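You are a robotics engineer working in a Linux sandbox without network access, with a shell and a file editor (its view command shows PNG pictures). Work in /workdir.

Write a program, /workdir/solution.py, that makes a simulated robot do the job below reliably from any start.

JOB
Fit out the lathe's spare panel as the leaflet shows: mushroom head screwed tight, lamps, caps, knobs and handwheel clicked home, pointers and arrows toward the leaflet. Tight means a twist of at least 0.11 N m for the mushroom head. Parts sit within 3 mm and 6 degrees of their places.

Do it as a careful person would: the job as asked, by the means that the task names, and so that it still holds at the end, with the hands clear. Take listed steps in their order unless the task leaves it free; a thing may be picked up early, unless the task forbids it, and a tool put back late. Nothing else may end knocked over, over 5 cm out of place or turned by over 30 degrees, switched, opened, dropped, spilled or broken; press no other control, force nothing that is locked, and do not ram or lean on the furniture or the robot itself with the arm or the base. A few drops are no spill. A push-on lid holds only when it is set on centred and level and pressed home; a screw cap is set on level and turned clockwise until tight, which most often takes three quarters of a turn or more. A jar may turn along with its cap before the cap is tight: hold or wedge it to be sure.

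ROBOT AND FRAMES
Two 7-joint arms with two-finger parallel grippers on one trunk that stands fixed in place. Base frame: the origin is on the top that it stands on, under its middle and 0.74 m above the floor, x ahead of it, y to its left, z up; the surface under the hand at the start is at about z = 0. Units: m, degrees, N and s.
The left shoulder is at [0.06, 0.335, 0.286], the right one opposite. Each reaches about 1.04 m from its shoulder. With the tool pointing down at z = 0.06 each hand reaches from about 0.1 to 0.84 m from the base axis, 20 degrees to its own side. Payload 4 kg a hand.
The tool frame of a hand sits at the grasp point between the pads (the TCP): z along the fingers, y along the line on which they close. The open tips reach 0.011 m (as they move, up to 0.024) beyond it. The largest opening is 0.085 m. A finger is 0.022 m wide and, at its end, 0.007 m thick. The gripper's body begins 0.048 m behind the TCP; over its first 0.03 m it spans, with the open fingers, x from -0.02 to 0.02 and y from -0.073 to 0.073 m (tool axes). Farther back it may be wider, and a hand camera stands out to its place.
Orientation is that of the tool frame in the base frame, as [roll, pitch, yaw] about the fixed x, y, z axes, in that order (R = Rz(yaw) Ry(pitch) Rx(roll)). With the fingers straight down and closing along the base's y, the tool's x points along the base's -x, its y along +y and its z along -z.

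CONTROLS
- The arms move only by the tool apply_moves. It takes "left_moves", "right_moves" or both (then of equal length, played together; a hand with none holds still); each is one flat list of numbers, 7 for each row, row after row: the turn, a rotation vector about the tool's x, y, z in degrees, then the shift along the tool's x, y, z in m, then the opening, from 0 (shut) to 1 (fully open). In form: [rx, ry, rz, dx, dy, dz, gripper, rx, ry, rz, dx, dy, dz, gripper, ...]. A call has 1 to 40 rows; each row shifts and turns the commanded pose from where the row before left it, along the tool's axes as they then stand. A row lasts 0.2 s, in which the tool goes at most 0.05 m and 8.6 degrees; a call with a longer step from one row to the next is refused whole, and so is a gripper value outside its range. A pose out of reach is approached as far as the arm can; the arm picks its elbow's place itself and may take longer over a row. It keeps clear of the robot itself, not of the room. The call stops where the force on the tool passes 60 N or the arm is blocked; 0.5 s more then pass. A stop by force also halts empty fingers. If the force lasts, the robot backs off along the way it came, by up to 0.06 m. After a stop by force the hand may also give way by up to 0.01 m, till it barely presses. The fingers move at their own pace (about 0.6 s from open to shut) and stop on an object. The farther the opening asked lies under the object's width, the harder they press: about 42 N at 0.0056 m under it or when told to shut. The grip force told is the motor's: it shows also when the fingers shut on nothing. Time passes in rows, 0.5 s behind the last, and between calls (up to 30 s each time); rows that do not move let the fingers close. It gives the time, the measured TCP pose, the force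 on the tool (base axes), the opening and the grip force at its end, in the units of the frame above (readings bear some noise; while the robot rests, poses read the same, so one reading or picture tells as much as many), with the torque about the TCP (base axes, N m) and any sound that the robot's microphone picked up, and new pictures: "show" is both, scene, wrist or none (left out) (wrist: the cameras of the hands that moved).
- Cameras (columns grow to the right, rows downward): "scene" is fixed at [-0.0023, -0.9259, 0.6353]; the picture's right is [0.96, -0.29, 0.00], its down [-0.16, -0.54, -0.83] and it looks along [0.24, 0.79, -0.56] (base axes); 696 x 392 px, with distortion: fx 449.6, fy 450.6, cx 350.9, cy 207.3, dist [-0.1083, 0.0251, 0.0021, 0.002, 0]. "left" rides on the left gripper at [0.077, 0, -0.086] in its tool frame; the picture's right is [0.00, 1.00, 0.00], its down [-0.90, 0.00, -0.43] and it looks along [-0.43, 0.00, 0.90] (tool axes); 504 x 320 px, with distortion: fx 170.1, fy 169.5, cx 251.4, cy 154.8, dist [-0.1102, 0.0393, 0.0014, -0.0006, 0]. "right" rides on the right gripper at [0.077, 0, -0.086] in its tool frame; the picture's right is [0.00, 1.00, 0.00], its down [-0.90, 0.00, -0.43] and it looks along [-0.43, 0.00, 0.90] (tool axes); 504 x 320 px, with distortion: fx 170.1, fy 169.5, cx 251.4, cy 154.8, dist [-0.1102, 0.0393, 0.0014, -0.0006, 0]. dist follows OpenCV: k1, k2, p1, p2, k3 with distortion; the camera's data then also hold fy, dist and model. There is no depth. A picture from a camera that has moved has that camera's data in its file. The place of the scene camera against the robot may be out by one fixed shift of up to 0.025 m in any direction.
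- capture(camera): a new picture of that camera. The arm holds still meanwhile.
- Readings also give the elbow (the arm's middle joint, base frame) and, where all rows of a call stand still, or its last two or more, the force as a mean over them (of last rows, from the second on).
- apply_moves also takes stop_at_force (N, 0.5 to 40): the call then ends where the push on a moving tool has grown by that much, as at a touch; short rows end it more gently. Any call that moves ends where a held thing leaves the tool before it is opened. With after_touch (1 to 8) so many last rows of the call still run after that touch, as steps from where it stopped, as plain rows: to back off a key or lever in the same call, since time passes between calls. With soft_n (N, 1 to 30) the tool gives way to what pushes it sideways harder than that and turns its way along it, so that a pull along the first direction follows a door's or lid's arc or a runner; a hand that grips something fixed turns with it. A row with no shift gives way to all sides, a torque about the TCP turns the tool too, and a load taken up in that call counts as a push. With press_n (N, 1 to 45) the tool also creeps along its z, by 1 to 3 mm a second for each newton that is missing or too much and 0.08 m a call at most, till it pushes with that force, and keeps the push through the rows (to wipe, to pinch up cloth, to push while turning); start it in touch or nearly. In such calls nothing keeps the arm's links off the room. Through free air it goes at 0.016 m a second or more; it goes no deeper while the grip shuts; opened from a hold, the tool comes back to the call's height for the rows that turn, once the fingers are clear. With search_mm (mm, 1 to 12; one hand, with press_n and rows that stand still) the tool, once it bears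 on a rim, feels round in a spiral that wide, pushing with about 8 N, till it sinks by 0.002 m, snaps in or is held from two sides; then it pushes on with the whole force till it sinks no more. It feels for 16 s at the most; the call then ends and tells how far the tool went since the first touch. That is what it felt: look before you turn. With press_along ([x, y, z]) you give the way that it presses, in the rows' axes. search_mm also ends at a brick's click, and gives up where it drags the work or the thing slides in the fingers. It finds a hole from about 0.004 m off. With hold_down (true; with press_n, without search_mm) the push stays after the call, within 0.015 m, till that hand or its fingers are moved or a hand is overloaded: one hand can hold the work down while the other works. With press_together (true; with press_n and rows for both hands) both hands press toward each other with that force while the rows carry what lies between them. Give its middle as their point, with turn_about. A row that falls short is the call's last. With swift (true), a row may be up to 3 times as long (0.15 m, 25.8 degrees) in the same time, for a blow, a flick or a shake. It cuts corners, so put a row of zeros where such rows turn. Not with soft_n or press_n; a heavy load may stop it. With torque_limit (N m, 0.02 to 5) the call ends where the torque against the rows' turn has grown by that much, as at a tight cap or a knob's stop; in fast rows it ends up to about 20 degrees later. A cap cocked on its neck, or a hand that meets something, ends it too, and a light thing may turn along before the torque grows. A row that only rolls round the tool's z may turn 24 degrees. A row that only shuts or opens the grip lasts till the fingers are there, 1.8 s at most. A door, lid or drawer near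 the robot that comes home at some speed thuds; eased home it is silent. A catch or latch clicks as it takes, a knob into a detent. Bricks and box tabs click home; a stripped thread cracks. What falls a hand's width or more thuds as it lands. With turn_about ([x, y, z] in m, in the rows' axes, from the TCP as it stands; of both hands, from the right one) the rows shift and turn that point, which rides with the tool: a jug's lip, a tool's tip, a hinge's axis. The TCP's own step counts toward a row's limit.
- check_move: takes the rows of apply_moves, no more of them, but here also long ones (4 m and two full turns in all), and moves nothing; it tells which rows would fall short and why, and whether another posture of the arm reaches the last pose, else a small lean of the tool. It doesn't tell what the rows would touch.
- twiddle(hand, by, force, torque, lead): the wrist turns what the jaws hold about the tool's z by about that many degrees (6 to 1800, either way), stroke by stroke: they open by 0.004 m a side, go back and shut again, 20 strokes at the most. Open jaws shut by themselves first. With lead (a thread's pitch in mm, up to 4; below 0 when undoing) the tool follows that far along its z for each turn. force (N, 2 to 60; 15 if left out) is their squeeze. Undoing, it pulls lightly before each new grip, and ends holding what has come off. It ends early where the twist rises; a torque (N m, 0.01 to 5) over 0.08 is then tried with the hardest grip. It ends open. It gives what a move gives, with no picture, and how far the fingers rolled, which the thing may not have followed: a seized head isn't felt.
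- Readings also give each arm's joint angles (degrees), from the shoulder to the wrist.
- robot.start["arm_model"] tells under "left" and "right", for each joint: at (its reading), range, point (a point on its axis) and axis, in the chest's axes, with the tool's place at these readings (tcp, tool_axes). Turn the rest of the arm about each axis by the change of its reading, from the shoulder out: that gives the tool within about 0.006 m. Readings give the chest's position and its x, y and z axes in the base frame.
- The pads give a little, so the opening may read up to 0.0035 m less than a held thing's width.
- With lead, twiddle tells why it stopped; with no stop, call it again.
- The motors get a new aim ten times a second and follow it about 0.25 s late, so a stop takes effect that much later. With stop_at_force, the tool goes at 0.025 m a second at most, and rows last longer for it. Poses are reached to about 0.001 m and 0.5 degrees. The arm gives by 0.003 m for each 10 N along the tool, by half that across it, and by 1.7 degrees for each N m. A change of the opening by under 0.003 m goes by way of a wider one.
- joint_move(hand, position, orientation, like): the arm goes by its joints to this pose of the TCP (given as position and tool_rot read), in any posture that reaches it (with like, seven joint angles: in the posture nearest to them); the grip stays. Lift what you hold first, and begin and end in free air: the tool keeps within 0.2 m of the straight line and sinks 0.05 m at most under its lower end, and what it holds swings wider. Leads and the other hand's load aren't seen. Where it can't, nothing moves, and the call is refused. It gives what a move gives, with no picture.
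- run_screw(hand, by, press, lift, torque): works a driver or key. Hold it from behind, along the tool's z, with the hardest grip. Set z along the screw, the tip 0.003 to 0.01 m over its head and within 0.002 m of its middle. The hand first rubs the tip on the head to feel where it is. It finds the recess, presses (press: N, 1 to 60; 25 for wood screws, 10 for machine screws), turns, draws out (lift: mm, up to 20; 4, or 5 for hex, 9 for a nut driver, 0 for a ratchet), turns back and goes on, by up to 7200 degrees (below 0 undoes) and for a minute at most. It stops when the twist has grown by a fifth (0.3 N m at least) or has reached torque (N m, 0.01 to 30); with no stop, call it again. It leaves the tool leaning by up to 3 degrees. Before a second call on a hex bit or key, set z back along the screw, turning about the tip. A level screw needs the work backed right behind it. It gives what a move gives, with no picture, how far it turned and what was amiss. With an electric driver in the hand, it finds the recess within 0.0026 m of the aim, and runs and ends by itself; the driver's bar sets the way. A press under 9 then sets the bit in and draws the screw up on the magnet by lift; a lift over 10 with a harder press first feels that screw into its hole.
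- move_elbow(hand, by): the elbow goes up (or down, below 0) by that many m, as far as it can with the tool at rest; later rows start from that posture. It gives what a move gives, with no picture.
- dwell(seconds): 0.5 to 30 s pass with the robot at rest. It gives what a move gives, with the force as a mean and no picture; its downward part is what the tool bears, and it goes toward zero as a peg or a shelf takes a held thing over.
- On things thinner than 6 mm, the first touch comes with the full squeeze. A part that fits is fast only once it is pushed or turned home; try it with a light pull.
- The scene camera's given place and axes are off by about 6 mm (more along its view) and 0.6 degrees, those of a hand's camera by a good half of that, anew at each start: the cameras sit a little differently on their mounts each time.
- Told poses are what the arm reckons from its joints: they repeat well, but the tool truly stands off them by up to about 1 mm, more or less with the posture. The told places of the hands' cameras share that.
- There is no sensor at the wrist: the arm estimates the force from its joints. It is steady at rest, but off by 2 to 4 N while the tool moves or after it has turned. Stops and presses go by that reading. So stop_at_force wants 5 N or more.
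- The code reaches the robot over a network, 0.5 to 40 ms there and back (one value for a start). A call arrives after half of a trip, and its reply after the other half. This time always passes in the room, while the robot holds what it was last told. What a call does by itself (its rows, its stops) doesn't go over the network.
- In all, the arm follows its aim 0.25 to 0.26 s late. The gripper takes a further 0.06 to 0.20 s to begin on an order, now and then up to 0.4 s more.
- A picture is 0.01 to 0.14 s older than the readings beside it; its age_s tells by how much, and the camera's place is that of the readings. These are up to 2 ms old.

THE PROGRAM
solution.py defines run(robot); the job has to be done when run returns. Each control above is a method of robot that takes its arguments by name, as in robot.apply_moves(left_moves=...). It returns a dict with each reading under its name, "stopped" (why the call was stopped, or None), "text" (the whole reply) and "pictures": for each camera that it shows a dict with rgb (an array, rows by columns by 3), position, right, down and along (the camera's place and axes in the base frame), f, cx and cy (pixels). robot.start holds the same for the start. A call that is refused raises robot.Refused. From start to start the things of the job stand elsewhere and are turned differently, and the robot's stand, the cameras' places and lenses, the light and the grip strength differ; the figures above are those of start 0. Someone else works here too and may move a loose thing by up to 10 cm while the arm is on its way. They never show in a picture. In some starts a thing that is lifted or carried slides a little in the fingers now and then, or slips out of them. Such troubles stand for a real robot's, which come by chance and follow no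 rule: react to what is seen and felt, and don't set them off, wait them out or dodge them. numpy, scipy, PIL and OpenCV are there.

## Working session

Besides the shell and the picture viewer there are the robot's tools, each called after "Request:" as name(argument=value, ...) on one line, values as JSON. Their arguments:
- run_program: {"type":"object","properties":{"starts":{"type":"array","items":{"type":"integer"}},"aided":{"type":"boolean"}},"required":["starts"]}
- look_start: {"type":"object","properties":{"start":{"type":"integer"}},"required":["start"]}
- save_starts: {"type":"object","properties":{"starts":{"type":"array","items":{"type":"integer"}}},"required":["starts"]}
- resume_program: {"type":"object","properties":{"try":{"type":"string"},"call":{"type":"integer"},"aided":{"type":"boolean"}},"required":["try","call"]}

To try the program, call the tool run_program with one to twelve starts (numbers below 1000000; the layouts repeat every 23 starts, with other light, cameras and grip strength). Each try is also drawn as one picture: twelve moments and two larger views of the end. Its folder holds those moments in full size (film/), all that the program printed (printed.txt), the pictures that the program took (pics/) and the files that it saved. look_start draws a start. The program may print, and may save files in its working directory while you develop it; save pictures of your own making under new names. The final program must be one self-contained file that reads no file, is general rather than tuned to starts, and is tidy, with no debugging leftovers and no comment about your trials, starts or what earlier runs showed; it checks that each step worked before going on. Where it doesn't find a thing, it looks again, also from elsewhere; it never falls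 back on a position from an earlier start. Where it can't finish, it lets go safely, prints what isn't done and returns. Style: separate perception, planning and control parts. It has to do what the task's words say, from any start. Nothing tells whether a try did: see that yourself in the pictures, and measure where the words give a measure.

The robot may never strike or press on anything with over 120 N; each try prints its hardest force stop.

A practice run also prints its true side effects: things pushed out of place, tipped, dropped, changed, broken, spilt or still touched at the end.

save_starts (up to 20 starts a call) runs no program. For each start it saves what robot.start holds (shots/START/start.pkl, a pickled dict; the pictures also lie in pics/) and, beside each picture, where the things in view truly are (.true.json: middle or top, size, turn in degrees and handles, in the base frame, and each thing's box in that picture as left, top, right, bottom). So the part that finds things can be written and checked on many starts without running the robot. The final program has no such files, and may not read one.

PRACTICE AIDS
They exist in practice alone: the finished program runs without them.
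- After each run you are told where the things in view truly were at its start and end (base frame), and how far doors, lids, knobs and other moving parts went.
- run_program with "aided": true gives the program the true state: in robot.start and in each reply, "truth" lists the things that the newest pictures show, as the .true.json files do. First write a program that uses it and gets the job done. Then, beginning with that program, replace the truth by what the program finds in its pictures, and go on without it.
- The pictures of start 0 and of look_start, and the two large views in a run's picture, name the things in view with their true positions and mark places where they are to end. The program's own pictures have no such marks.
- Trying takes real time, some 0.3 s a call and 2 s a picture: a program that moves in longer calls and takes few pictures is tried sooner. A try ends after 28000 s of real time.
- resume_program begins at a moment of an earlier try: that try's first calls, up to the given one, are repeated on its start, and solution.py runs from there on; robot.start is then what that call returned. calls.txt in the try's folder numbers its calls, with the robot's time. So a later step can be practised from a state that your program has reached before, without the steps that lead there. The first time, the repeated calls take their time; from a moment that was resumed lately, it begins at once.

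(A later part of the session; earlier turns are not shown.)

```bash
cd /workdir && wc -l src/*.py dev/*.py && cat src/p0_head.py src/p1_models.py
```

```text
   300 src/p0_head.py
   215 src/p1_models.py
   239 src/p2_view.py
    84 src/p3_find.py
   196 src/p3x_chart.py
    22 src/p3y_parts.py
    85 src/p3z_bench.py
   131 src/p4a_arm.py
   277 src/p4b_plan.py
   176 src/p5_control.py
   334 src/p6_job.py
    18 dev/aid.py
    41 dev/ba.py
    42 dev/ba2.py
    38 dev/base.py
    65 dev/devhook.py
    20 dev/e1.py
    19 dev/e2.py
    35 dev/e3.py
    24 dev/e4.py
    36 dev/e5.py
    21 dev/e6.py
    13 dev/e7.py
     9 dev/ed.py
    31 dev/fitdim.py
    35 dev/held.py
    46 dev/lib.py
    30 dev/meas.py
    57 dev/mock.py
    33 dev/mockpatch.py
    25 dev/posts.py
    19 dev/t1.py
    13 dev/t10.py
    25 dev/t11.py
    10 dev/t12.py
    49 dev/t2.py
    32 dev/t3.py
     6 dev/t4.py
    12 dev/t5.py
    15 dev/t6.py
    24 dev/t7.py
    10 dev/t8.py
    27 dev/t9.py
    17 dev/vis.py
  2956 total
"""Fits out the lathe's spare control panel in the order of the leaflet.

The file has five parts: geometry and models, perception, planning, control and the job itself.
Poses are 4 x 4 matrices in metres; the drawings of the things are given in millimetres.
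"""
import copy
import itertools
from contextlib import suppress
from dataclasses import dataclass, field
from functools import cached_property, lru_cache

import cv2
import numpy as np
from scipy.ndimage import maximum_filter
from scipy.spatial import ConvexHull
from scipy.spatial.transform import Rotation

MM = 1e-3
HANDS = ("left", "right")
UP = np.array([0.0, 0.0, 1.0])
DOWN = np.diag([1.0, -1.0, -1.0, 1.0])


# ======================================================================================
# Geometry
# ======================================================================================

def frame(position=(0, 0, 0), rotation=None):
    pose = np.eye(4)
    pose[:3, 3] = position
    if rotation is not None:
        pose[:3, :3] = rotation
    return pose


def shift(x=0.0, y=0.0, z=0.0):
    return frame((x, y, z))


def spin(vector):
    """The rotation matrix of a rotation vector in radians."""
    return cv2.Rodrigues(np.asarray(vector, float))[0]


def turn(axis, degrees):
    return frame(rotation=spin(np.eye(3)["xyz".index(axis)] * np.radians(degrees)))


def rotation_vector(rotation):
    return Rotation.from_matrix(rotation).as_rotvec()


def angle_between(a, b):
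    """The angle in degrees between the orientations of two poses."""
    cosine = (np.sum(a[:3, :3] * b[:3, :3]) - 1) / 2
    return np.degrees(np.arccos(np.clip(cosine, -1, 1)))


def distance(a, b):
    return np.linalg.norm(a[:3, 3] - b[:3, 3])


def inverse(pose):
    return frame(-pose[:3, 3] @ pose[:3, :3], pose[:3, :3].T)


def carry(pose, points):
    return np.asarray(points) @ pose[:3, :3].T + pose[:3, 3]


def raised(pose, height):
    return shift(z=height) @ pose


def heading(pose):
    return np.degrees(np.arctan2(pose[1, 0], pose[0, 0]))


def lean(pose):
    """How far a pose's z axis is from straight up, in degrees."""
    return np.degrees(np.arccos(np.clip(pose[2, 2], -1, 1)))


def wrap(degrees):
    return (degrees + 180.0) % 360.0 - 180.0


def unit(vectors):
    vectors = np.asarray(vectors, float)
    return vectors / np.maximum(np.linalg.norm(vectors, axis=-1, keepdims=True), 1e-12)


def ramp(values, zero, one):
    """Rises, or falls, from 0 at `zero` to 1 at `one`."""
    return np.clip((values - zero) / (one - zero), 0.0, 1.0)


def circle(radius, x=0.0, y=0.0, sides=32):
    angles = np.arange(sides) * 2 * np.pi / sides
    return np.c_[x + radius * np.cos(angles), y + radius * np.sin(angles)]


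def rectangle(width, depth, x=0.0, y=0.0):
    return np.array([[-1, -1], [1, -1], [1, 1], [-1, 1]]) * [width / 2, depth / 2] + [x, y]


def at_height(outline, z):
    return np.c_[outline, np.full(len(outline), float(z))]


def prism(outline, bottom, top):
    return np.vstack([at_height(outline, bottom), at_height(outline, top)])


def turned(*profile, x=0.0, y=0.0):
    """The corner points of a convex turned body with a profile of (radius, height) pairs."""
    return np.vstack([at_height(circle(radius, x, y), z) for radius, z in profile])


def grid(xs, ys, z=0.0):
    return np.stack(np.broadcast_arrays(xs[:, None], ys[None, :], z), -1)


def along(start, end, spacing):
    """Evenly spread points on a segment, and the length that each stands for."""
    length = np.linalg.norm(end - start)
    count = max(1, int(np.ceil(length / spacing)))
    return start + np.outer((np.arange(count) + 0.5) / count, end - start), length / count


@dataclass
class Mark:
    """An anticlockwise outline on a level face; `tint` is the colour inside less that outside."""
    outline: np.ndarray
    z: float
    tint: tuple = (0, 0, 0)
    facing: int = 1
    weight: float = 1.0

    def depths(self, points):
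        """How far inside the outline the points lie; below zero outside."""
        return np.array([cv2.pointPolygonTest(np.float32(self.outline), point, True) for point in points.tolist()])


class Print:
    """The marks of one face as a pattern of sample points, to be compared with a picture."""

    def __init__(self, marks):
        corners = np.vstack([mark.outline for mark in marks])
        spots = grid(*(np.arange(low - 3, high + 3.1, 0.8) for low, high in zip(corners.min(0), corners.max(0))))
        spots = spots.reshape(-1, 3)[:, :2]
        depths = np.max([mark.depths(spots) for mark in marks], axis=0)
        self.points, self.pattern = at_height(spots[depths > -4], marks[0].z) * MM, ramp(depths[depths > -4], -1, 1)
        self.tint, self.facing = unit(marks[0].tint), marks[0].facing


class Shape:
    """Convex solids and flat marks, broken up into the edge points that a camera can find."""

    def __init__(self, solids, marks=(), tint=(0, 0, 0), spacing=2.0, outlined=None):
        self.solids = [np.asarray(solid, float) * MM for solid in solids]
        self.corners = np.vstack(self.solids)
        self.tint = unit(tint)
        self.marks = marks
        hulls = [ConvexHull(solid) for solid in self.solids]
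        self.planes = [faces_of(solid) for solid in self.solids]
        rows = []
        for owner, hull in enumerate(hulls[:outlined]):
            for start, end, face, other in self._creases(hull):
                points, length = along(start, end, spacing * MM)
                rows += [(p, unit(end - start), face, other, length, owner, np.zeros(3)) for p in points]
        for mark in marks:
            outline = at_height(mark.outline, mark.z) * MM
            for start, end in zip(outline, np.roll(outline, -1, axis=0)):
                points, length = along(start, end, spacing * MM)
                tangent = unit(end - start)
                rows += [(p, tangent, UP * mark.facing, np.cross(tangent, UP), length * mark.weight, -1,
                          unit(mark.tint)) for p in points]
        (self.points, self.tangents, self.face, self.other,
         self.lengths, self.owner, self.tints) = map(np.array, zip(*rows))

    @cached_property
    def prints(self):
        faces = ([mark for mark in self.marks if mark.facing == facing and any(mark.tint)] for facing in (1, -1))
        return [Print(marks) for marks in faces if marks]

    @staticmethod
    def _creases(hull):
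        normals = hull.equations[:, :3]
        for index, neighbours in enumerate(hull.neighbors):
            for corner, other in enumerate(neighbours):
                if other > index and normals[index] @ normals[other] < 0.99999:
                    start, end = hull.points[np.delete(hull.simplices[index], corner)]
                    yield start, end, normals[index], normals[other]

    def hides(self, points, eye, owner=None, margin=-0.1 * MM):
        """Which points the solids, grown by `margin`, hide from the eye; all in the shape's frame."""
        hidden = np.zeros(len(points), bool)
        for index, planes in enumerate(self.planes):
            blocked = ray_hits(planes, points, eye, margin)
            hidden |= blocked if owner is None else blocked & (owner != index)
        return hidden

    def edges(self, eye):
        """The edges in sight of the eye: points, tangents, outward directions, lengths and tints."""
        sight = unit(eye - self.points)
        first, second = np.sum(self.face * sight, 1), np.sum(self.other * sight, 1)
        is_mark = self.owner < 0
        rim = ~is_mark & (first * second < 0)
        crease = ~is_mark & (np.minimum(first, second) > 0.2) & (np.sum(self.face * self.other, 1) < 0.6)
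        keep = np.flatnonzero(rim | crease | (is_mark & (first > 0.25)))
        keep = keep[~self.hides(self.points[keep], eye, self.owner[keep])]
        outward = np.where(is_mark[:, None], self.other,
                           np.abs(second)[:, None] * self.face + np.abs(first)[:, None] * self.other)
        tints = np.where(rim[:, None], self.tint, self.tints)
        lengths = self.lengths * np.where(crease, 0.4, 1.0)
        return self.points[keep], self.tangents[keep], unit(outward[keep]), lengths[keep], tints[keep]


def faces_of(corners):
    """The planes that bound the convex hull of some points."""
    return np.unique(ConvexHull(corners).equations.round(6), axis=0)


def ray_hits(planes, points, eye, margin):
    """Which of the segments from the points to the eye pass through a convex solid."""
    near = points @ planes[:, :3].T + planes[:, 3] - margin
    far = planes[:, :3] @ eye + planes[:, 3] - margin
    with np.errstate(divide="ignore", invalid="ignore"):
        crossing = near / (near - far)
    enters = np.where(near > 0, np.where(far < 0, crossing, 2.0), 0.0).max(1)
    leaves = np.where((near <= 0) & (far > 0), crossing, 1.0).min(1)
    return enters < leaves


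class Solid:
    """An obstacle: a box that is widened by `radius` about its upright and padded all round by `pad`."""

    def __init__(self, pose, half, radius=0.0, pad=0.0):
        self.back, self.half, self.radius, self.pad = inverse(pose), np.asarray(half, float), radius, pad
        extent = np.abs(pose[:3, :3]) @ (self.half + [radius, radius, 0]) + pad
        self.low, self.high = pose[:3, 3] - extent, pose[:3, 3] + extent

    def gaps(self, points):
        """The distances of points from the surface, below zero inside."""
        x, y, z = np.moveaxis(np.abs(carry(self.back, points)) - self.half, -1, 0)
        across = np.hypot(np.maximum(x, 0), np.maximum(y, 0)) + np.minimum(np.maximum(x, y), 0) - self.radius
        return np.hypot(np.maximum(across, 0), np.maximum(z, 0)) + np.minimum(np.maximum(across, z), 0) - self.pad

    @cached_property
    def corners(self):
        """Points whose hull takes in the solid."""
        rounding = circle(self.radius + self.pad, sides=16)
        outline = np.unique((rectangle(*2 * self.half[:2])[:, None] + rounding).reshape(-1, 2), axis=0)
        return carry(inverse(self.back), prism(outline, -self.half[2] - self.pad, self.half[2] + self.pad))

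    @cached_property
    def planes(self):
        return faces_of(self.corners)


def block(pose, low, high, pad=0.0):
    return Solid(pose @ frame(np.add(low, high) / 2), np.subtract(high, low) / 2, pad=pad)


def drum(pose, radius, height):
    return Solid(pose @ shift(z=height / 2), (0, 0, height / 2), radius)


def capsule(start, end, radius):
    half = np.subtract(end, start) / 2
    rotation = spin(unit(np.cross(UP, half)) * np.arccos(np.clip(unit(half)[2], -1, 1)))
    return Solid(frame(start + half, rotation), (0, 0, np.linalg.norm(half)), pad=radius)


def gaps(points, solids):
    return np.min([solid.gaps(points) for solid in solids], axis=0)


def clearance(centres, radii, solids, most=0.02):
    """The least gap between some spheres and the solids, counted up to `most`."""
    low, high = centres - (radii + most)[:, None], centres + (radii + most)[:, None]
    lowest, highest = low.min(0), high.max(0)
    for solid in solids:
        if np.all(lowest < solid.high) and np.all(highest > solid.low):
            near = np.all((low < solid.high) & (high > solid.low), axis=1)
            most = np.min(solid.gaps(centres[near]) - radii[near], initial=most)
    return most


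def screened(points, eye, solids, margin=0.0):
    """Which points the solids, grown by `margin`, hide from the eye."""
    hidden = np.zeros(len(points), bool)
    low, high = np.minimum(points, eye) - margin, np.maximum(points, eye) + margin
    for solid in solids:
        near = np.flatnonzero(~hidden & np.all((low < solid.high) & (high > solid.low), axis=1))
        if len(near):
            hidden[near] = ray_hits(solid.planes, points[near], eye, margin)
    return hidden


# ======================================================================================
# Models of the parts, the panel, the leaflet and the hand
# ======================================================================================

RED, GREEN, BLUE, YELLOW = (1, -0.5, -0.5), (-0.7, 1, -0.3), (-0.6, -0.4, 1), (0.6, 0.4, -1)
LIGHT, DARK = (1, 1, 1), (-1, -1, -1)

PANEL_SIZE = (296, 168, 45)
PANEL_TOP = PANEL_SIZE[2] * MM
STOP, MODE, FEED, WHEEL = (-108, 34), (-32, 36), (36, 36), (105, -20)
START, HOLD, JOG, RESET = (-112, -45), (-56, -45), (-4, -45), (42, -45)
BADGE = (107, 66)


def post(place, *profile):
    return turned(*profile, x=place[0], y=place[1])


def panel_shapes():
    """The prints of the bare panel, and the same with its box: origin in the middle of its top, x to the right, y toward the leaflet."""
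    marks = [Mark(rectangle(69, 15, *BADGE), 0, (1, 0.9, -0.2)),
             Mark(rectangle(28.6, 28.6, *RESET), 0, (1, 0.9, -0.2)),
             Mark(rectangle(28.6, 28.6, *JOG), 0, (-0.2, 0.1, 1)),
             Mark(circle(20.4, *START), 0, (-0.1, 1, 0)),
             Mark(circle(20.4, *HOLD), 0, (1, 0, -0.2)),
             Mark(circle(14, *MODE), 0, DARK),
             Mark(circle(14, *FEED), 0, LIGHT)]
    marks += [Mark(np.array([[0, 18], [4.5, 29], [-4.5, 29]]) + place, 0, LIGHT) for place in (MODE, FEED)]
    posts = [post(STOP, (10, 0), (10, 12)), post(STOP, (5, 0), (5, 24)),
             post(WHEEL, (8, 0), (8, 12)), post(WHEEL, (4, 0), (4, 22))]
    posts += [post(place, (10, 0), (10, 11)) for place in (START, HOLD)]
    posts += [post(place, (9, 0), (9, 4), (4, 18)) for place in (MODE, FEED)]
    posts += [prism(rectangle(8, 8, *place), 0, 11) for place in (JOG, RESET)]
    box = prism(rectangle(*PANEL_SIZE[:2]), -PANEL_SIZE[2], -0.2)
    return Shape(posts, marks, outlined=0), Shape([box], marks, DARK, spacing=4.0)


PANEL, PANEL_FROM_AFAR = panel_shapes()


@dataclass(frozen=True)
class Hold:
    """A place where the fingers can take a part, in the part's frame and in millimetres."""
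    width: float
    bottom: float            # the lowest that the finger tips may come
    top: float               # the top of the band that the pads bear on
    headings: tuple = tuple(range(0, 360, 10))
    squares: bool = False    # whether the pads turn the part square to them
    cost: float = 0.0


@dataclass(frozen=True, eq=False)
class Kind:
    """A sort of part: origin in the middle of its underside, pointer or arrow along y."""
    name: str
    colour: str
    shape: Shape
    holds: tuple
    directed: bool = False
    square: bool = False

    @cached_property
    def radius(self):
        return self.shape.corners[:, 0].max()

    @cached_property
    def height(self):
        return self.shape.corners[:, 2].max()

    def centre(self, pose):
        return carry(pose, UP * self.height / 2)

    def rested(self, pose, level):
        """The pose let down, or lifted, till the part touches a level surface."""
        return raised(pose, level - carry(pose, self.shape.corners)[:, 2].min())

    @cached_property
    def tumbles(self):
        """The turns from upright after which the part lies on another side of its hull."""
        found = []
        for roll in range(0, 360 if self.directed else 1, 90):
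            profile = carry(turn("z", roll), self.shape.corners)[:, 1:]
            for y, z, offset in faces_of(profile):
                tumble = turn("x", np.degrees(np.arctan2(-y, -z))) @ turn("z", roll)
                foot = np.linalg.norm(np.ptp(profile[profile @ (y, z) + offset > -0.05 * MM], axis=0))
                if y < 0.01 and lean(tumble) > 1 and foot > 7 * MM and all(tumble[2] @ other[2] < 0.97 for other in found):
                    found.append(tumble)
        return found


def button_cap(colour, tint):
    shape = Shape([turned((14.8, 0), (14.8, 27.4), (13.4, 28.6))], tint=tint)
    return Kind(f"{colour} button cap", colour, shape, (Hold(30, 10, 28),))


def key_cap(name, colour, tint, marks):
    body = np.vstack([at_height(rectangle(22, 22), 0), at_height(rectangle(21.4, 21.4), 15)])
    hold = Hold(22, 3, 14, (0, 90, 180, 270), squares=True)
    return Kind(name, colour, Shape([body], marks, tint, spacing=1.5), (hold,), directed=True, square=True)


def knob(name, tint, line_tint):
    ridge = np.array([[-6, -15.2], [6, -15.2], [6, 4], [2, 16], [-2, 16], [-6, 4]])
    line = Mark(rectangle(2.9, 17, 0, 6.4), 25.7, line_tint, weight=2.0)
    shape = Shape([turned((17, 0), (17, 13)), prism(ridge, 5, 25.7)], [line], tint)
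    holds = (Hold(12, 14, 26, (90, 270), squares=True), Hold(34, 2.5, 12, cost=3.0))
    return Kind(name, "grey", shape, holds, directed=True)


STOP_COLLAR = Kind("stop collar", "yellow",
                   Shape([turned((27.8, 0), (27.8, 9.7))], [Mark(circle(11.7), 9.7, weight=2.0)], YELLOW),
                   (Hold(56, 2, 9),))
SCALE_RING = Kind("scale ring", "grey",
                  Shape([turned((28.5, 0), (28.5, 10))], [Mark(circle(9), 10, weight=2.0)]),
                  (Hold(58, 2, 9),))
MUSHROOM = Kind("mushroom head", "red",
                Shape([turned((9, 10), (20, 12.8), (20, 22.5), (14, 26.6), (6, 27.9)), turned((9, 0), (9, 15))], tint=RED),
                (Hold(40, 10, 22),))
LAMP = Kind("pilot lamp", "white",
            Shape([turned((6, 7), (6, 17), (4.3, 22)), turned((2.8, 0), (2.8, 12))], [Mark(circle(4.3), 22, LIGHT)]),
            (Hold(12, 10.5, 19),))
GREEN_CAP, RED_CAP = button_cap("green", GREEN), button_cap("red", RED)
JOG_CAP = key_cap("jog key cap", "blue", BLUE, [Mark(
    np.array([[-2.4, -7.5], [2.4, -7.5], [2.4, -0.5], [6.8, -0.5], [0, 8.5], [-6.8, -0.5], [-2.4, -0.5]]),
    15, (1, 0.8, 0.3), weight=2.0)])
RESET_CAP = key_cap("reset key cap", "yellow", YELLOW, [
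    Mark(np.array([[-6.5, -7], [6.5, -7], [0, 2.5]]), 15, (-1, -1, 0), weight=2.0),
    Mark(rectangle(15, 3, 0, 5.4), 15, (-1, -1, 0), weight=2.0)])
MODE_KNOB, FEED_KNOB = knob("mode knob", DARK, LIGHT), knob("feed knob", (0, 0, 0), DARK)
HANDWHEEL = Kind("handwheel", "grey",
                 Shape([turned((23.4, 0), (23.4, 16)), turned((4, 5), (4, 28.5), x=15.6)],
                       [Mark(circle(3.8, 15.6), 28.5, LIGHT, weight=3.0)], DARK),
                 (Hold(48, 4, 16),), directed=True)
RACK = Kind("lamp rack", "grey",
            Shape([prism(rectangle(70, 28), 0, 16), prism(rectangle(114, 22), 0, 3)],
                  [Mark(circle(3.2, x), 16, DARK, weight=2.0) for x in (-20, 20)], spacing=3.0),
            (), directed=True, square=True)
KINDS = (STOP_COLLAR, SCALE_RING, MUSHROOM, LAMP, GREEN_CAP, RED_CAP, JOG_CAP, RESET_CAP, MODE_KNOB, FEED_KNOB,
         HANDWHEEL, RACK)


@dataclass(frozen=True, eq=False)
class Seat:
    """Where a part goes on the panel; heights are those of its underside, in millimetres."""
    label: str
    kind: Kind
    place: tuple
    entry: float             # where it first meets its post or socket
    home: float
    fixing: str
    covers: "Seat" = None    # the seat that must be filled first, since this part closes it off

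    def pose(self, panel, height=None):
        return panel @ frame(np.r_[self.place, self.home if height is None else height] * MM)


def leaflet_steps():
    collar = Seat("stop collar", STOP_COLLAR, STOP, 25, 0, "lay")
    ring = Seat("scale ring", SCALE_RING, WHEEL, 23, 0, "lay")
    start_lamp = Seat("START lamp", LAMP, START, 11, 3, "click")
    hold_lamp = Seat("HOLD lamp", LAMP, HOLD, 11, 3, "click")
    return [collar, ring,
            Seat("mushroom head", MUSHROOM, STOP, 25, 14.2, "screw", collar),
            start_lamp, hold_lamp,
            Seat("START cap", GREEN_CAP, START, 25, 2, "click", start_lamp),
            Seat("HOLD cap", RED_CAP, HOLD, 25, 2, "click", hold_lamp),
            Seat("JOG key cap", JOG_CAP, JOG, 11, 3, "click"),
            Seat("RESET key cap", RESET_CAP, RESET, 11, 3, "click"),
            Seat("MODE knob", MODE_KNOB, MODE, 18, 4, "click"),
            Seat("FEED knob", FEED_KNOB, FEED, 18, 4, "click"),
            Seat("handwheel", HANDWHEEL, WHEEL, 23, 12, "click", ring)]


SEATS = leaflet_steps()
THREAD_PITCH, THREAD_LENGTH = 1.5, 4.6

LEAFLET_FACE = shift(y=-0.099) @ turn("x", 60)
LEAFLET_SHEET = (420, 306)
LEAFLET_PICTURES = [rectangle(123, 67, 100, 50), np.array([[-159, 50], [-60, 16], [-46, 66], [-142, 92]]),
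                    np.array([[-195, 228], [-118, 203], [-106, 238], [-180, 258]])]
LEAFLET = Shape([prism(rectangle(420, 300, 0, 156), -3, -0.5)], [Mark(p, 0, DARK) for p in LEAFLET_PICTURES],
                spacing=4.0, outlined=0)

MAX_OPENING = 0.085
CAMERA_IN_TOOL = frame((0.0768, 0.0, -0.086)) @ turn("z", 90) @ turn("x", -25.47)


def tip_reach(opening):
    """How far the finger tips reach beyond the grasp point; they swing forward as they close."""
    return np.sqrt(0.0572 ** 2 - (0.0372 - (MAX_OPENING - opening) / 2) ** 2) - 0.0327


@lru_cache(maxsize=None)
def hand_solids(opening_mm):
    """The hand in its tool frame: both fingers with their links, the palm, then what lies behind."""
    gap, tip = opening_mm / 2, tip_reach(opening_mm * MM) / MM
    swing = np.radians((85 - opening_mm) * 0.54 - 6)
    knuckle = (31 + 34 * np.cos(swing), -86 + 32 * np.sin(swing))
    sections = [(11, [(gap, tip), (gap + 7, tip), (gap + 9, tip - 38), (gap, tip - 38)]),
                (14, [(gap, tip - 38), (gap + 10, tip - 37), (gap + 31, tip - 46), (gap + 31, tip - 54), (gap, tip - 54)]),
                (20, [(gap + 1, tip - 48), (gap + 31, tip - 50), (knuckle[0] + 9, knuckle[1] - 3), (36, -96), (7, -82)])]
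    fingers = [np.array([(x, side * y, z) for x in (-half, half) for y, z in outline])
               for half, outline in sections for side in (-1, 1)]
    palm = np.vstack([at_height(rectangle(42, 40), -48), turned((38, -80), (43, -105), (39, -140))])
    camera = np.array([(x, y, z) for x, z in ((58, -92), (80, -80), (96, -110), (72, -122)) for y in (-23, 23)])
    return fingers + [palm, camera, prism(rectangle(28, 50, -45), -130, -78),
                      prism(rectangle(50, 96, 60), -198, -124), turned((44, -140), (46, -330))]


@lru_cache(maxsize=None)
def hand_planes(opening_mm):
    """The faces of those solids of the hand that its own camera has in sight."""
    return [faces_of(solid * MM) for solid in hand_solids(opening_mm)[:7]]
```

```bash
cd /workdir && cat src/p5_control.py src/p6_job.py
```

```text
# ======================================================================================
# Control
# ======================================================================================

class Setback(Exception):
    """A step did not work out; the job looks again and has another go."""


class Hand:
    """One arm of the robot: its readings, its camera and its basic moves."""

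    def __init__(self, robot, side, readings):
        self.robot, self.side, self.readings = robot, side, readings
        self.mount = Mount()
        self.aim = self.tool       # the commanded pose, on which the rows build
        self.fingers = self.opening
        self.heard = ""

    def read(self, name):
        return np.asarray(self.readings[f"{self.side}_{name}"], float)

    @property
    def tool(self):
        return frame(self.read("position"), Rotation.from_euler("xyz", self.read("tool_rot"), degrees=True).as_matrix())

    @property
    def opening(self):
        return float(np.clip(self.read("opening"), 0.0, MAX_OPENING))

    @property
    def holding(self):
        return self.fingers == 0 and self.opening > 3 * MM

    def call(self, control, **arguments):
        try:
            reply = getattr(self.robot, control)(**arguments)
        except self.robot.Refused as refusal:
            raise Setback(f"{control} was refused: {refusal}") from refusal
        self.readings.update(reply)
        self.heard += str(reply.get("heard") or "")
        return reply

    def rows(self, poses):
        """The rows that lead from the commanded pose through the poses."""
        numbers = []
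        for before, after in zip([self.aim] + poses, poses):
            step = inverse(before) @ after
            numbers += [*np.degrees(rotation_vector(step[:3, :3])), *step[:3, 3], self.fingers / MAX_OPENING]
        return {f"{self.side}_moves": [float(number) for number in numbers]}

    def reaches(self, poses):
        thinned = poses[::-(len(poses) // 40 + 1)][::-1]
        return "fall short" not in self.call("check_move", **self.rows(thinned))["text"]

    def play(self, poses, **options):
        """Goes through the poses, a row for each; gives the reason if it was stopped."""
        for first in range(0, len(poses), 40):
            stretch = poses[first:first + 40]
            stopped = self.call("apply_moves", **self.rows(stretch), **options)["stopped"]
            self.aim = self.tool if stopped or "press_n" in options else stretch[-1]
            if stopped:
                return stopped
        return None

    def glide(self, poses):
        """Goes through free air and comes to rest, where the measured pose shows the commanded one."""
        stopped = self.play(poses + poses[-1:] * 3)
        if stopped:
            raise Setback(stopped)
        error = inverse(self.aim) @ self.tool
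        share = 1.0 if distance(self.aim, self.tool) > MM or angle_between(self.aim, self.tool) > 0.5 else 0.3
        self.aim = self.aim @ nudge(share * np.r_[error[:3, 3], rotation_vector(error[:3, :3])])

    def move(self, goal):
        self.glide(straight(self.aim, goal, 0.012))

    def lift(self, height):
        self.move(raised(self.aim, height))

    def feel_toward(self, goal, step):
        """Goes slowly toward the goal; gives the reason if a touch or a loss ended the move."""
        return self.play(straight(self.aim, goal, step) + [goal] * 2, stop_at_force=7)

    def press(self, force, **options):
        downward = [float(-number) for number in self.aim[2, :3]]
        self.play([self.aim] * 8, press_n=force, press_along=downward, **options)

    def bearing(self):
        """The upward force on the resting tool."""
        self.play([self.aim] * 4)
        return self.read("mean force")[2]

    def set_fingers(self, opening):
        self.fingers = float(np.clip(opening, 0.0, MAX_OPENING))
        self.play([self.aim] * 3)

    def take_posture(self, joints, tool):
        angles = Rotation.from_matrix(tool[:3, :3]).as_euler("xyz", degrees=True)
        self.call("joint_move", hand=self.side, position=tool[:3, 3].tolist(), orientation=angles.tolist(),
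                  like=np.degrees(joints).tolist())
        self.aim = self.tool

    def screw(self, degrees, torque):
        """Turns what is between the jaws clockwise; gives how far, and whether the torque was reached."""
        reply = self.call("twiddle", hand=self.side, by=degrees, force=20, torque=torque, lead=THREAD_PITCH)
        self.aim, self.fingers = self.tool, self.opening
        return float(reply.get("fingers rolled", 0.0)), "torque asked for" in (reply["stopped"] or "")

    def look(self):
        picture = self.call("capture", camera=self.side)["pictures"][self.side]
        return View(picture, self.tool, self.opening, self.mount)


class Rig:
    """Both hands, led along the planner's routes; one works while the other waits aside."""

    def __init__(self, robot, readings, planner):
        self.hands = {side: Hand(robot, side, readings) for side in HANDS}
        self.planner = planner
        self.busy = None

    def go(self, hand, goal, load=None):
        if distance(hand.aim, goal) < 0.3 * MM and angle_between(hand.aim, goal) < 0.3:
            return
        routes = self.planner.routes(hand.side, hand.aim, goal, max(hand.opening, hand.fingers), load)
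        route = next(filter(hand.reaches, itertools.islice(routes, 6)), None)
        if route is None:
            raise Setback(f"no clear way for the {hand.side} hand")
        hand.glide(route)
        if distance(hand.tool, goal) > 0.01 or angle_between(hand.tool, goal) > 4:
            raise Setback(f"the {hand.side} hand fell short")

    def straighten(self, hand, tolerated=45.0):
        """Brings the elbow back up if it has wandered to one side."""
        arm = self.planner.arms[hand.side]
        if abs(hand.read("joint angles")[2]) <= tolerated:
            return
        radius, bearing, height, twist = arm.stance(hand.aim)[:4]
        for level in (max(height, 0.2), HIGH + 0.05):
            goal = arm.pose(np.clip(radius, 0.3, 0.55), bearing, level, np.clip(twist, -130, 130))
            with suppress(Setback):
                if level > hand.aim[2, 3] + 0.005:
                    self.go(hand, raised(hand.aim, level - hand.aim[2, 3]))
                postures = self.planner.straightening(hand.side, goal, hand.opening)
                for joints in postures:
                    hand.take_posture(joints, arm.chain(joints)[2])
                if postures:
                    return

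    def reach(self, hand, goal):
        """Brings an empty hand to a pose, by way of a fresh posture if need be."""
        self.straighten(hand)
        try:
            self.go(hand, goal)
        except Setback:
            self.straighten(hand, tolerated=-1)
            self.go(hand, goal)

    def park(self, hand):
        goal = self.planner.parking(hand.side)
        if distance(hand.aim, goal) > 0.02 or angle_between(hand.aim, goal) > 10:
            self.reach(hand, goal)
            self.straighten(hand, tolerated=15)

    def use(self, side):
        """Gives one hand the bench to itself."""
        hand, other = self.hands[side], self.hands[opposite(side)]
        try:
            self.park(other)
        except Setback:
            self.park(hand)
            self.park(other)
        self.busy = side
        return hand


# ======================================================================================
# The job
# ======================================================================================

class Scout:
    """Moves the cameras about to find the panel, the leaflet and the parts."""

    HEIGHT, RANGE = 0.17, 0.35

    def __init__(self, bench, planner, rig):
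        self.bench, self.planner, self.rig = bench, planner, rig
        self.views = {}

    def look(self, hand):
        return self.study(hand.look())

    def study(self, view):
        self.bench.update(*find_parts(view, self.bench, self.planner.screens()))
        return view

    def find_furniture(self, pictures):
        hands = self.rig.hands.values()
        self.views = {hand.side: View(pictures[hand.side], hand.tool, hand.opening, hand.mount) for hand in hands}
        views = list(self.views.values())
        for hand in hands:
            hand.lift(max(HIGH + 0.02 - hand.aim[2, 3], 0.0))
        lookouts = [(0.36, 0.26, 0), (0.52, 0.24, 0), (0.4, 0.24, -80), (0.36, 0.17, 50), (0.34, 0.28, -140)]
        for (x, y, yaw), hand in itertools.product(lookouts, sorted(hands, key=lambda hand: abs(hand.aim[1, 3]))):
            sign = 1 if hand.side == "left" else -1
            with suppress(Setback):
                self.rig.reach(hand, shift(x, sign * y, HIGH + 0.02) @ turn("z", sign * yaw) @ DOWN)
                views.append(hand.look())
            if self.bench.panel is None:
                self.bench.panel = find_panel(views[-3:])
            if self.bench.panel is not None:
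                self.bench.leaflet = find_leaflet(views, self.bench.panel)
            if self.bench.leaflet is not None:
                break
        if self.bench.panel is None:
            raise Setback("the panel is nowhere to be seen")

    def calibrate(self, hand):
        """Measures where the hand's camera sits, and with it where the panel is for this hand."""
        hand.fingers = MAX_OPENING
        views = []
        for pose in self.planner.calibration_poses(hand.side):
            with suppress(Setback):
                self.rig.reach(hand, pose)
                views.append(hand.look())
        mount = calibrate(views, self.bench.panel, self.bench.hides_panel) if len(views) > 1 else None
        if mount is None:
            raise Setback(f"the {hand.side} camera does not make out the panel")
        hand.mount, self.bench.panel = mount, mount.panel
        for view in views:
            self.study(view.moved(view.tool, mount))

    def ready(self, side):
        """A hand with the bench to itself and its camera measured."""
        hand = self.rig.use(side)
        if hand.mount.panel is None:
            self.calibrate(hand)
        return hand

    @cached_property
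    def outlooks(self):
        """Points on the bench, and the viewpoints with the points that each of them covers."""
        points, screens = self.bench.floor(), self.planner.screens()
        return points, [(side, pose, self.views[side].moved(pose).covers(points, screens, self.RANGE))
                        for side, pose in self.planner.viewpoints(self.HEIGHT)]

    def survey(self, enough, centre, spread):
        """Looks over the bench, from around `centre` outward, till there is enough or nothing is left to see."""
        points, outlooks = self.outlooks
        outlooks = list(outlooks)
        weights = 0.01 + np.exp(-0.5 * np.sum((carry(inverse(self.bench.panel), points)[:, :2] - centre) ** 2 / np.square(spread), 1))

        def worth(outlook):
            side, pose, covered = outlook
            effort = 1 + 0.5 * distance(self.rig.hands[side].aim, pose) + 0.4 * (side != self.rig.busy)
            return weights[covered].sum() / effort

        while outlooks and not enough():
            outlooks.sort(key=worth)
            side, pose, covered = outlooks.pop()
            with suppress(Setback):
                hand = self.ready(side)
                hand.fingers = MAX_OPENING
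                self.rig.reach(hand, pose)
                self.look(hand)
                weights[covered] = 0
            outlooks = [outlook for outlook in outlooks if np.count_nonzero(weights[outlook[2]]) > 2]

    def take_stock(self):
        def all_found():
            return all(sum(part.certainty > SURE for part in self.bench.lying_about(seat.kind)) >= sum(other.kind is seat.kind for other in SEATS)
                       for seat in SEATS)

        self.survey(all_found, (0, 0), (0.3, 0.17))

    def find(self, kind, last_seen):
        """A loose part of the kind; if none is known, the search begins where one was last seen."""
        if not self.bench.lying_about(kind):
            centre = carry(inverse(self.bench.panel), last_seen)[:2]
            self.survey(lambda: self.bench.lying_about(kind), centre, (0.08, 0.08))
        return next(iter(self.bench.lying_about(kind)), None)


class Carry:
    """One hand's handling of one part, from the grasp to the release."""

    def __init__(self, bench, rig, plan):
        self.bench, self.rig, self.plan = bench, rig, plan
        self.hand, self.kind, self.seat = rig.hands[plan.side], plan.part.kind, plan.seat
        self.held = inverse(plan.grasp)
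        self.panel = self.hand.mount.panel

    @property
    def pose(self):
        return self.hand.tool @ self.held

    @property
    def proud(self):
        """How many millimetres the part stands above its place."""
        return (self.pose[2, 3] - self.seat.pose(self.panel)[2, 3]) / MM

    def check_hold(self):
        if abs(self.hand.opening - self.plan.grip.width) > 3.5 * MM:
            raise Setback(f"the {self.kind.name} is not in the fingers")

    def take(self):
        hand, plan = self.hand, self.plan
        goal = plan.part.pose @ plan.grasp
        hand.fingers = plan.grip.opening
        if angle_between(hand.aim, goal) > 12:
            self.rig.go(hand, raised(goal, HOVER))
        hand.move(raised(goal, 0.035))
        if hand.feel_toward(goal, 0.004) and distance(hand.tool, goal) > 2 * MM:
            raise Setback(f"the fingers met something beside the {self.kind.name}")
        hand.set_fingers(0)
        self.check_hold()
        self.held = inverse(hand.tool) @ plan.part.pose
        self.held[1, 3] = 0.0
        if plan.grip.hold.squares:
            self.held[:3, :3] = plan.grasp[:3, :3].T
        self.see(lifted=False)
        hand.lift(HOVER)

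    def see(self, lifted=True):
        """Measures in one picture how the part sits in the fingers and where the panel is."""
        view = self.hand.look()
        self.check_hold()
        held, share = fit_held(view, self.kind, self.held, self.plan.grip.hold.squares, lifted)
        if share > 0.3:
            self.held = held
        self.panel = fit_panel(view, self.panel, lambda points, eye: self.bench.hides_panel(points, eye)
                               | self.kind.shape.hides(carry(inverse(self.pose), points), carry(inverse(self.pose), eye), margin=MM))

    def tool_for(self, target):
        return target @ inverse(self.held)

    def over_seat(self, height):
        twist = heading(self.plan.target) - heading(self.panel) if not self.kind.directed else 0.0
        return self.tool_for(self.seat.pose(self.panel, height) @ turn("z", twist))

    def bring(self, goal):
        self.rig.go(self.hand, goal, carry(self.held, self.kind.shape.corners))
        self.check_hold()

    def line_up(self):
        for _ in range(4):
            self.hand.move(self.over_seat(self.seat.entry + 7))
            self.see()
            goal = self.over_seat(self.seat.entry + 7)
            if distance(self.hand.tool, goal) < 1.2 * MM and angle_between(self.hand.tool, goal) < 1.5:
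                break
        self.hand.move(self.over_seat(self.seat.entry + 3))

    def lower(self, expected):
        """Lets the part down on its post till it stands no more than `expected` proud."""
        self.line_up()
        self.hand.feel_toward(self.over_seat(self.seat.home - 3), 0.002)
        self.check_hold()
        if self.proud > expected:
            self.hand.press(12, search_mm=4)
            self.check_hold()
        return self.proud <= expected

    def lay(self):
        return self.lower(2.0)

    def click(self):
        self.hand.heard = ""
        if self.lower(3.0):
            for force in (14, 22):
                self.hand.press(force)
                if "snap" in self.hand.heard:
                    break
        return "snap" in self.hand.heard

    def screw(self):
        if not self.lower(THREAD_LENGTH + 2.0):
            return False
        self.hand.press(6)
        return True

    def install(self):
        self.bring(raised(self.over_seat(self.seat.home), HOVER))
        for _ in range(3):
            if getattr(self, self.seat.fixing)():
                return
            self.hand.lift(self.over_seat(self.seat.entry + 7)[2, 3] - self.hand.aim[2, 3])
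        raise Setback(f"the {self.seat.label} does not go home")

    def set_down(self, target):
        self.bring(raised(self.tool_for(target), HOVER))
        self.see()
        self.hand.move(raised(self.tool_for(target), 0.012))
        self.hand.feel_toward(raised(self.tool_for(target), -0.002), 0.0015)

    def let_go(self):
        self.hand.set_fingers(self.plan.grip.opening)
        self.hand.lift(HOVER)


class Job:
    """Fits the parts in the leaflet's order and keeps count of what is done."""

    ATTEMPTS = 4

    def __init__(self, robot):
        readings = dict(robot.start)
        self.pictures = robot.start["pictures"]
        self.bench = Bench()
        self.planner = Planner(self.bench, readings)
        self.rig = Rig(robot, readings, self.planner)
        self.scout = Scout(self.bench, self.planner, self.rig)
        self.shunned = []

    def approach(self, part, seat):
        """Brings a hand over the part, and gives a plan that a close look has borne out."""
        for _ in range(4):
            plan = self.planner.plan(part, seat, self.rig.busy, self.shunned)
            if plan is None:
                raise Setback(f"no hand can get at the {part.kind.name}")
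            hand = self.scout.ready(plan.side)
            hand.fingers = plan.grip.opening
            self.shunned.append((plan.side, part.pose @ plan.grasp))
            self.rig.reach(hand, self.planner.lookout(plan))
            self.shunned.pop()
            expected = part.pose
            part.seen_from = np.inf
            self.scout.look(hand)
            near = [other for other in self.bench.lying_about(part.kind) if other.clashes(part) and other is not part]
            if not near:
                raise Setback(f"the {part.kind.name} is no longer there")
            part = plan.part = near[0]
            goal = part.pose @ plan.grasp
            solids = self.planner.surroundings(plan.side) + self.bench.things(part)
            if angle_between(part.pose, expected) < 10:
                if self.planner.tightness(plan.side, goal, plan.grip, solids) < np.inf:
                    return plan
                self.shunned.append((plan.side, goal))
        raise Setback(f"there is no room round the {part.kind.name}")

    def tighten(self, seat):
        """Screws a part that stands on its thread down till the twist rises."""
        plan = self.planner.turning_plan(self.bench.fitted[seat], seat, self.rig.busy)
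        hand = self.scout.ready(plan.side)
        hand.fingers = plan.grip.opening
        self.rig.reach(hand, raised(plan.target @ plan.grasp, HOVER))
        panel = fit_panel(hand.look(), hand.mount.panel, self.bench.hides_panel)
        turned_by = 0.0
        for _ in range(16):
            height = seat.home + max(THREAD_LENGTH - THREAD_PITCH * turned_by / 360, 0)
            hand.glide(next(self.planner.ways(plan.side, hand.aim, seat.pose(panel, height) @ plan.grasp)))
            rolled, tight = hand.screw(120, 0.22)
            turned_by += rolled
            if tight and rolled < 20:
                break
        hand.lift(HOVER)
        self.scout.look(hand)

    def fill(self, seat):
        last_seen, self.shunned = self.bench.panel[:3, 3], []
        for _ in range(self.ATTEMPTS):
            part, handling = self.scout.find(seat.kind, last_seen), None
            if part is None:
                return
            last_seen = part.centre
            try:
                handling = Carry(self.bench, self.rig, self.approach(part, seat))
                self.bench.loose.remove(handling.plan.part)
                self.shunned.append((handling.plan.side, handling.plan.part.pose @ handling.plan.grasp))
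                handling.take()
                self.shunned.pop()
                if handling.seat:
                    handling.install()
                    self.bench.fitted[seat] = Part(seat.kind, seat.pose(self.bench.panel))
                else:
                    handling.set_down(handling.plan.target)
                    last_seen = handling.pose[:3, 3]
                handling.let_go()
                self.scout.look(handling.hand)
                if handling.seat:
                    if seat.fixing == "screw":
                        self.tighten(seat)
                    return
            except Setback as setback:
                print(f"{seat.label}: {setback}")
                if part in self.bench.loose:
                    self.bench.loose.remove(part)
                if handling:
                    last_seen = handling.pose[:3, 3]
                    if handling.hand.holding:
                        handling.set_down(self.planner.free_spot(handling.plan.side, part) @ turn("z", heading(handling.pose)))
                        last_seen = handling.pose[:3, 3]
                    handling.let_go()
                    self.scout.look(handling.hand)

    def do(self):
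        self.scout.find_furniture(self.pictures)
        self.scout.take_stock()
        for seat in SEATS:
            if seat.covers is None or seat.covers in self.bench.fitted:
                self.fill(seat)
        for hand in self.rig.hands.values():
            self.rig.park(hand)
        print("Not done:", [seat.label for seat in SEATS if seat not in self.bench.fitted])


def run(robot):
    Job(robot).do()
```

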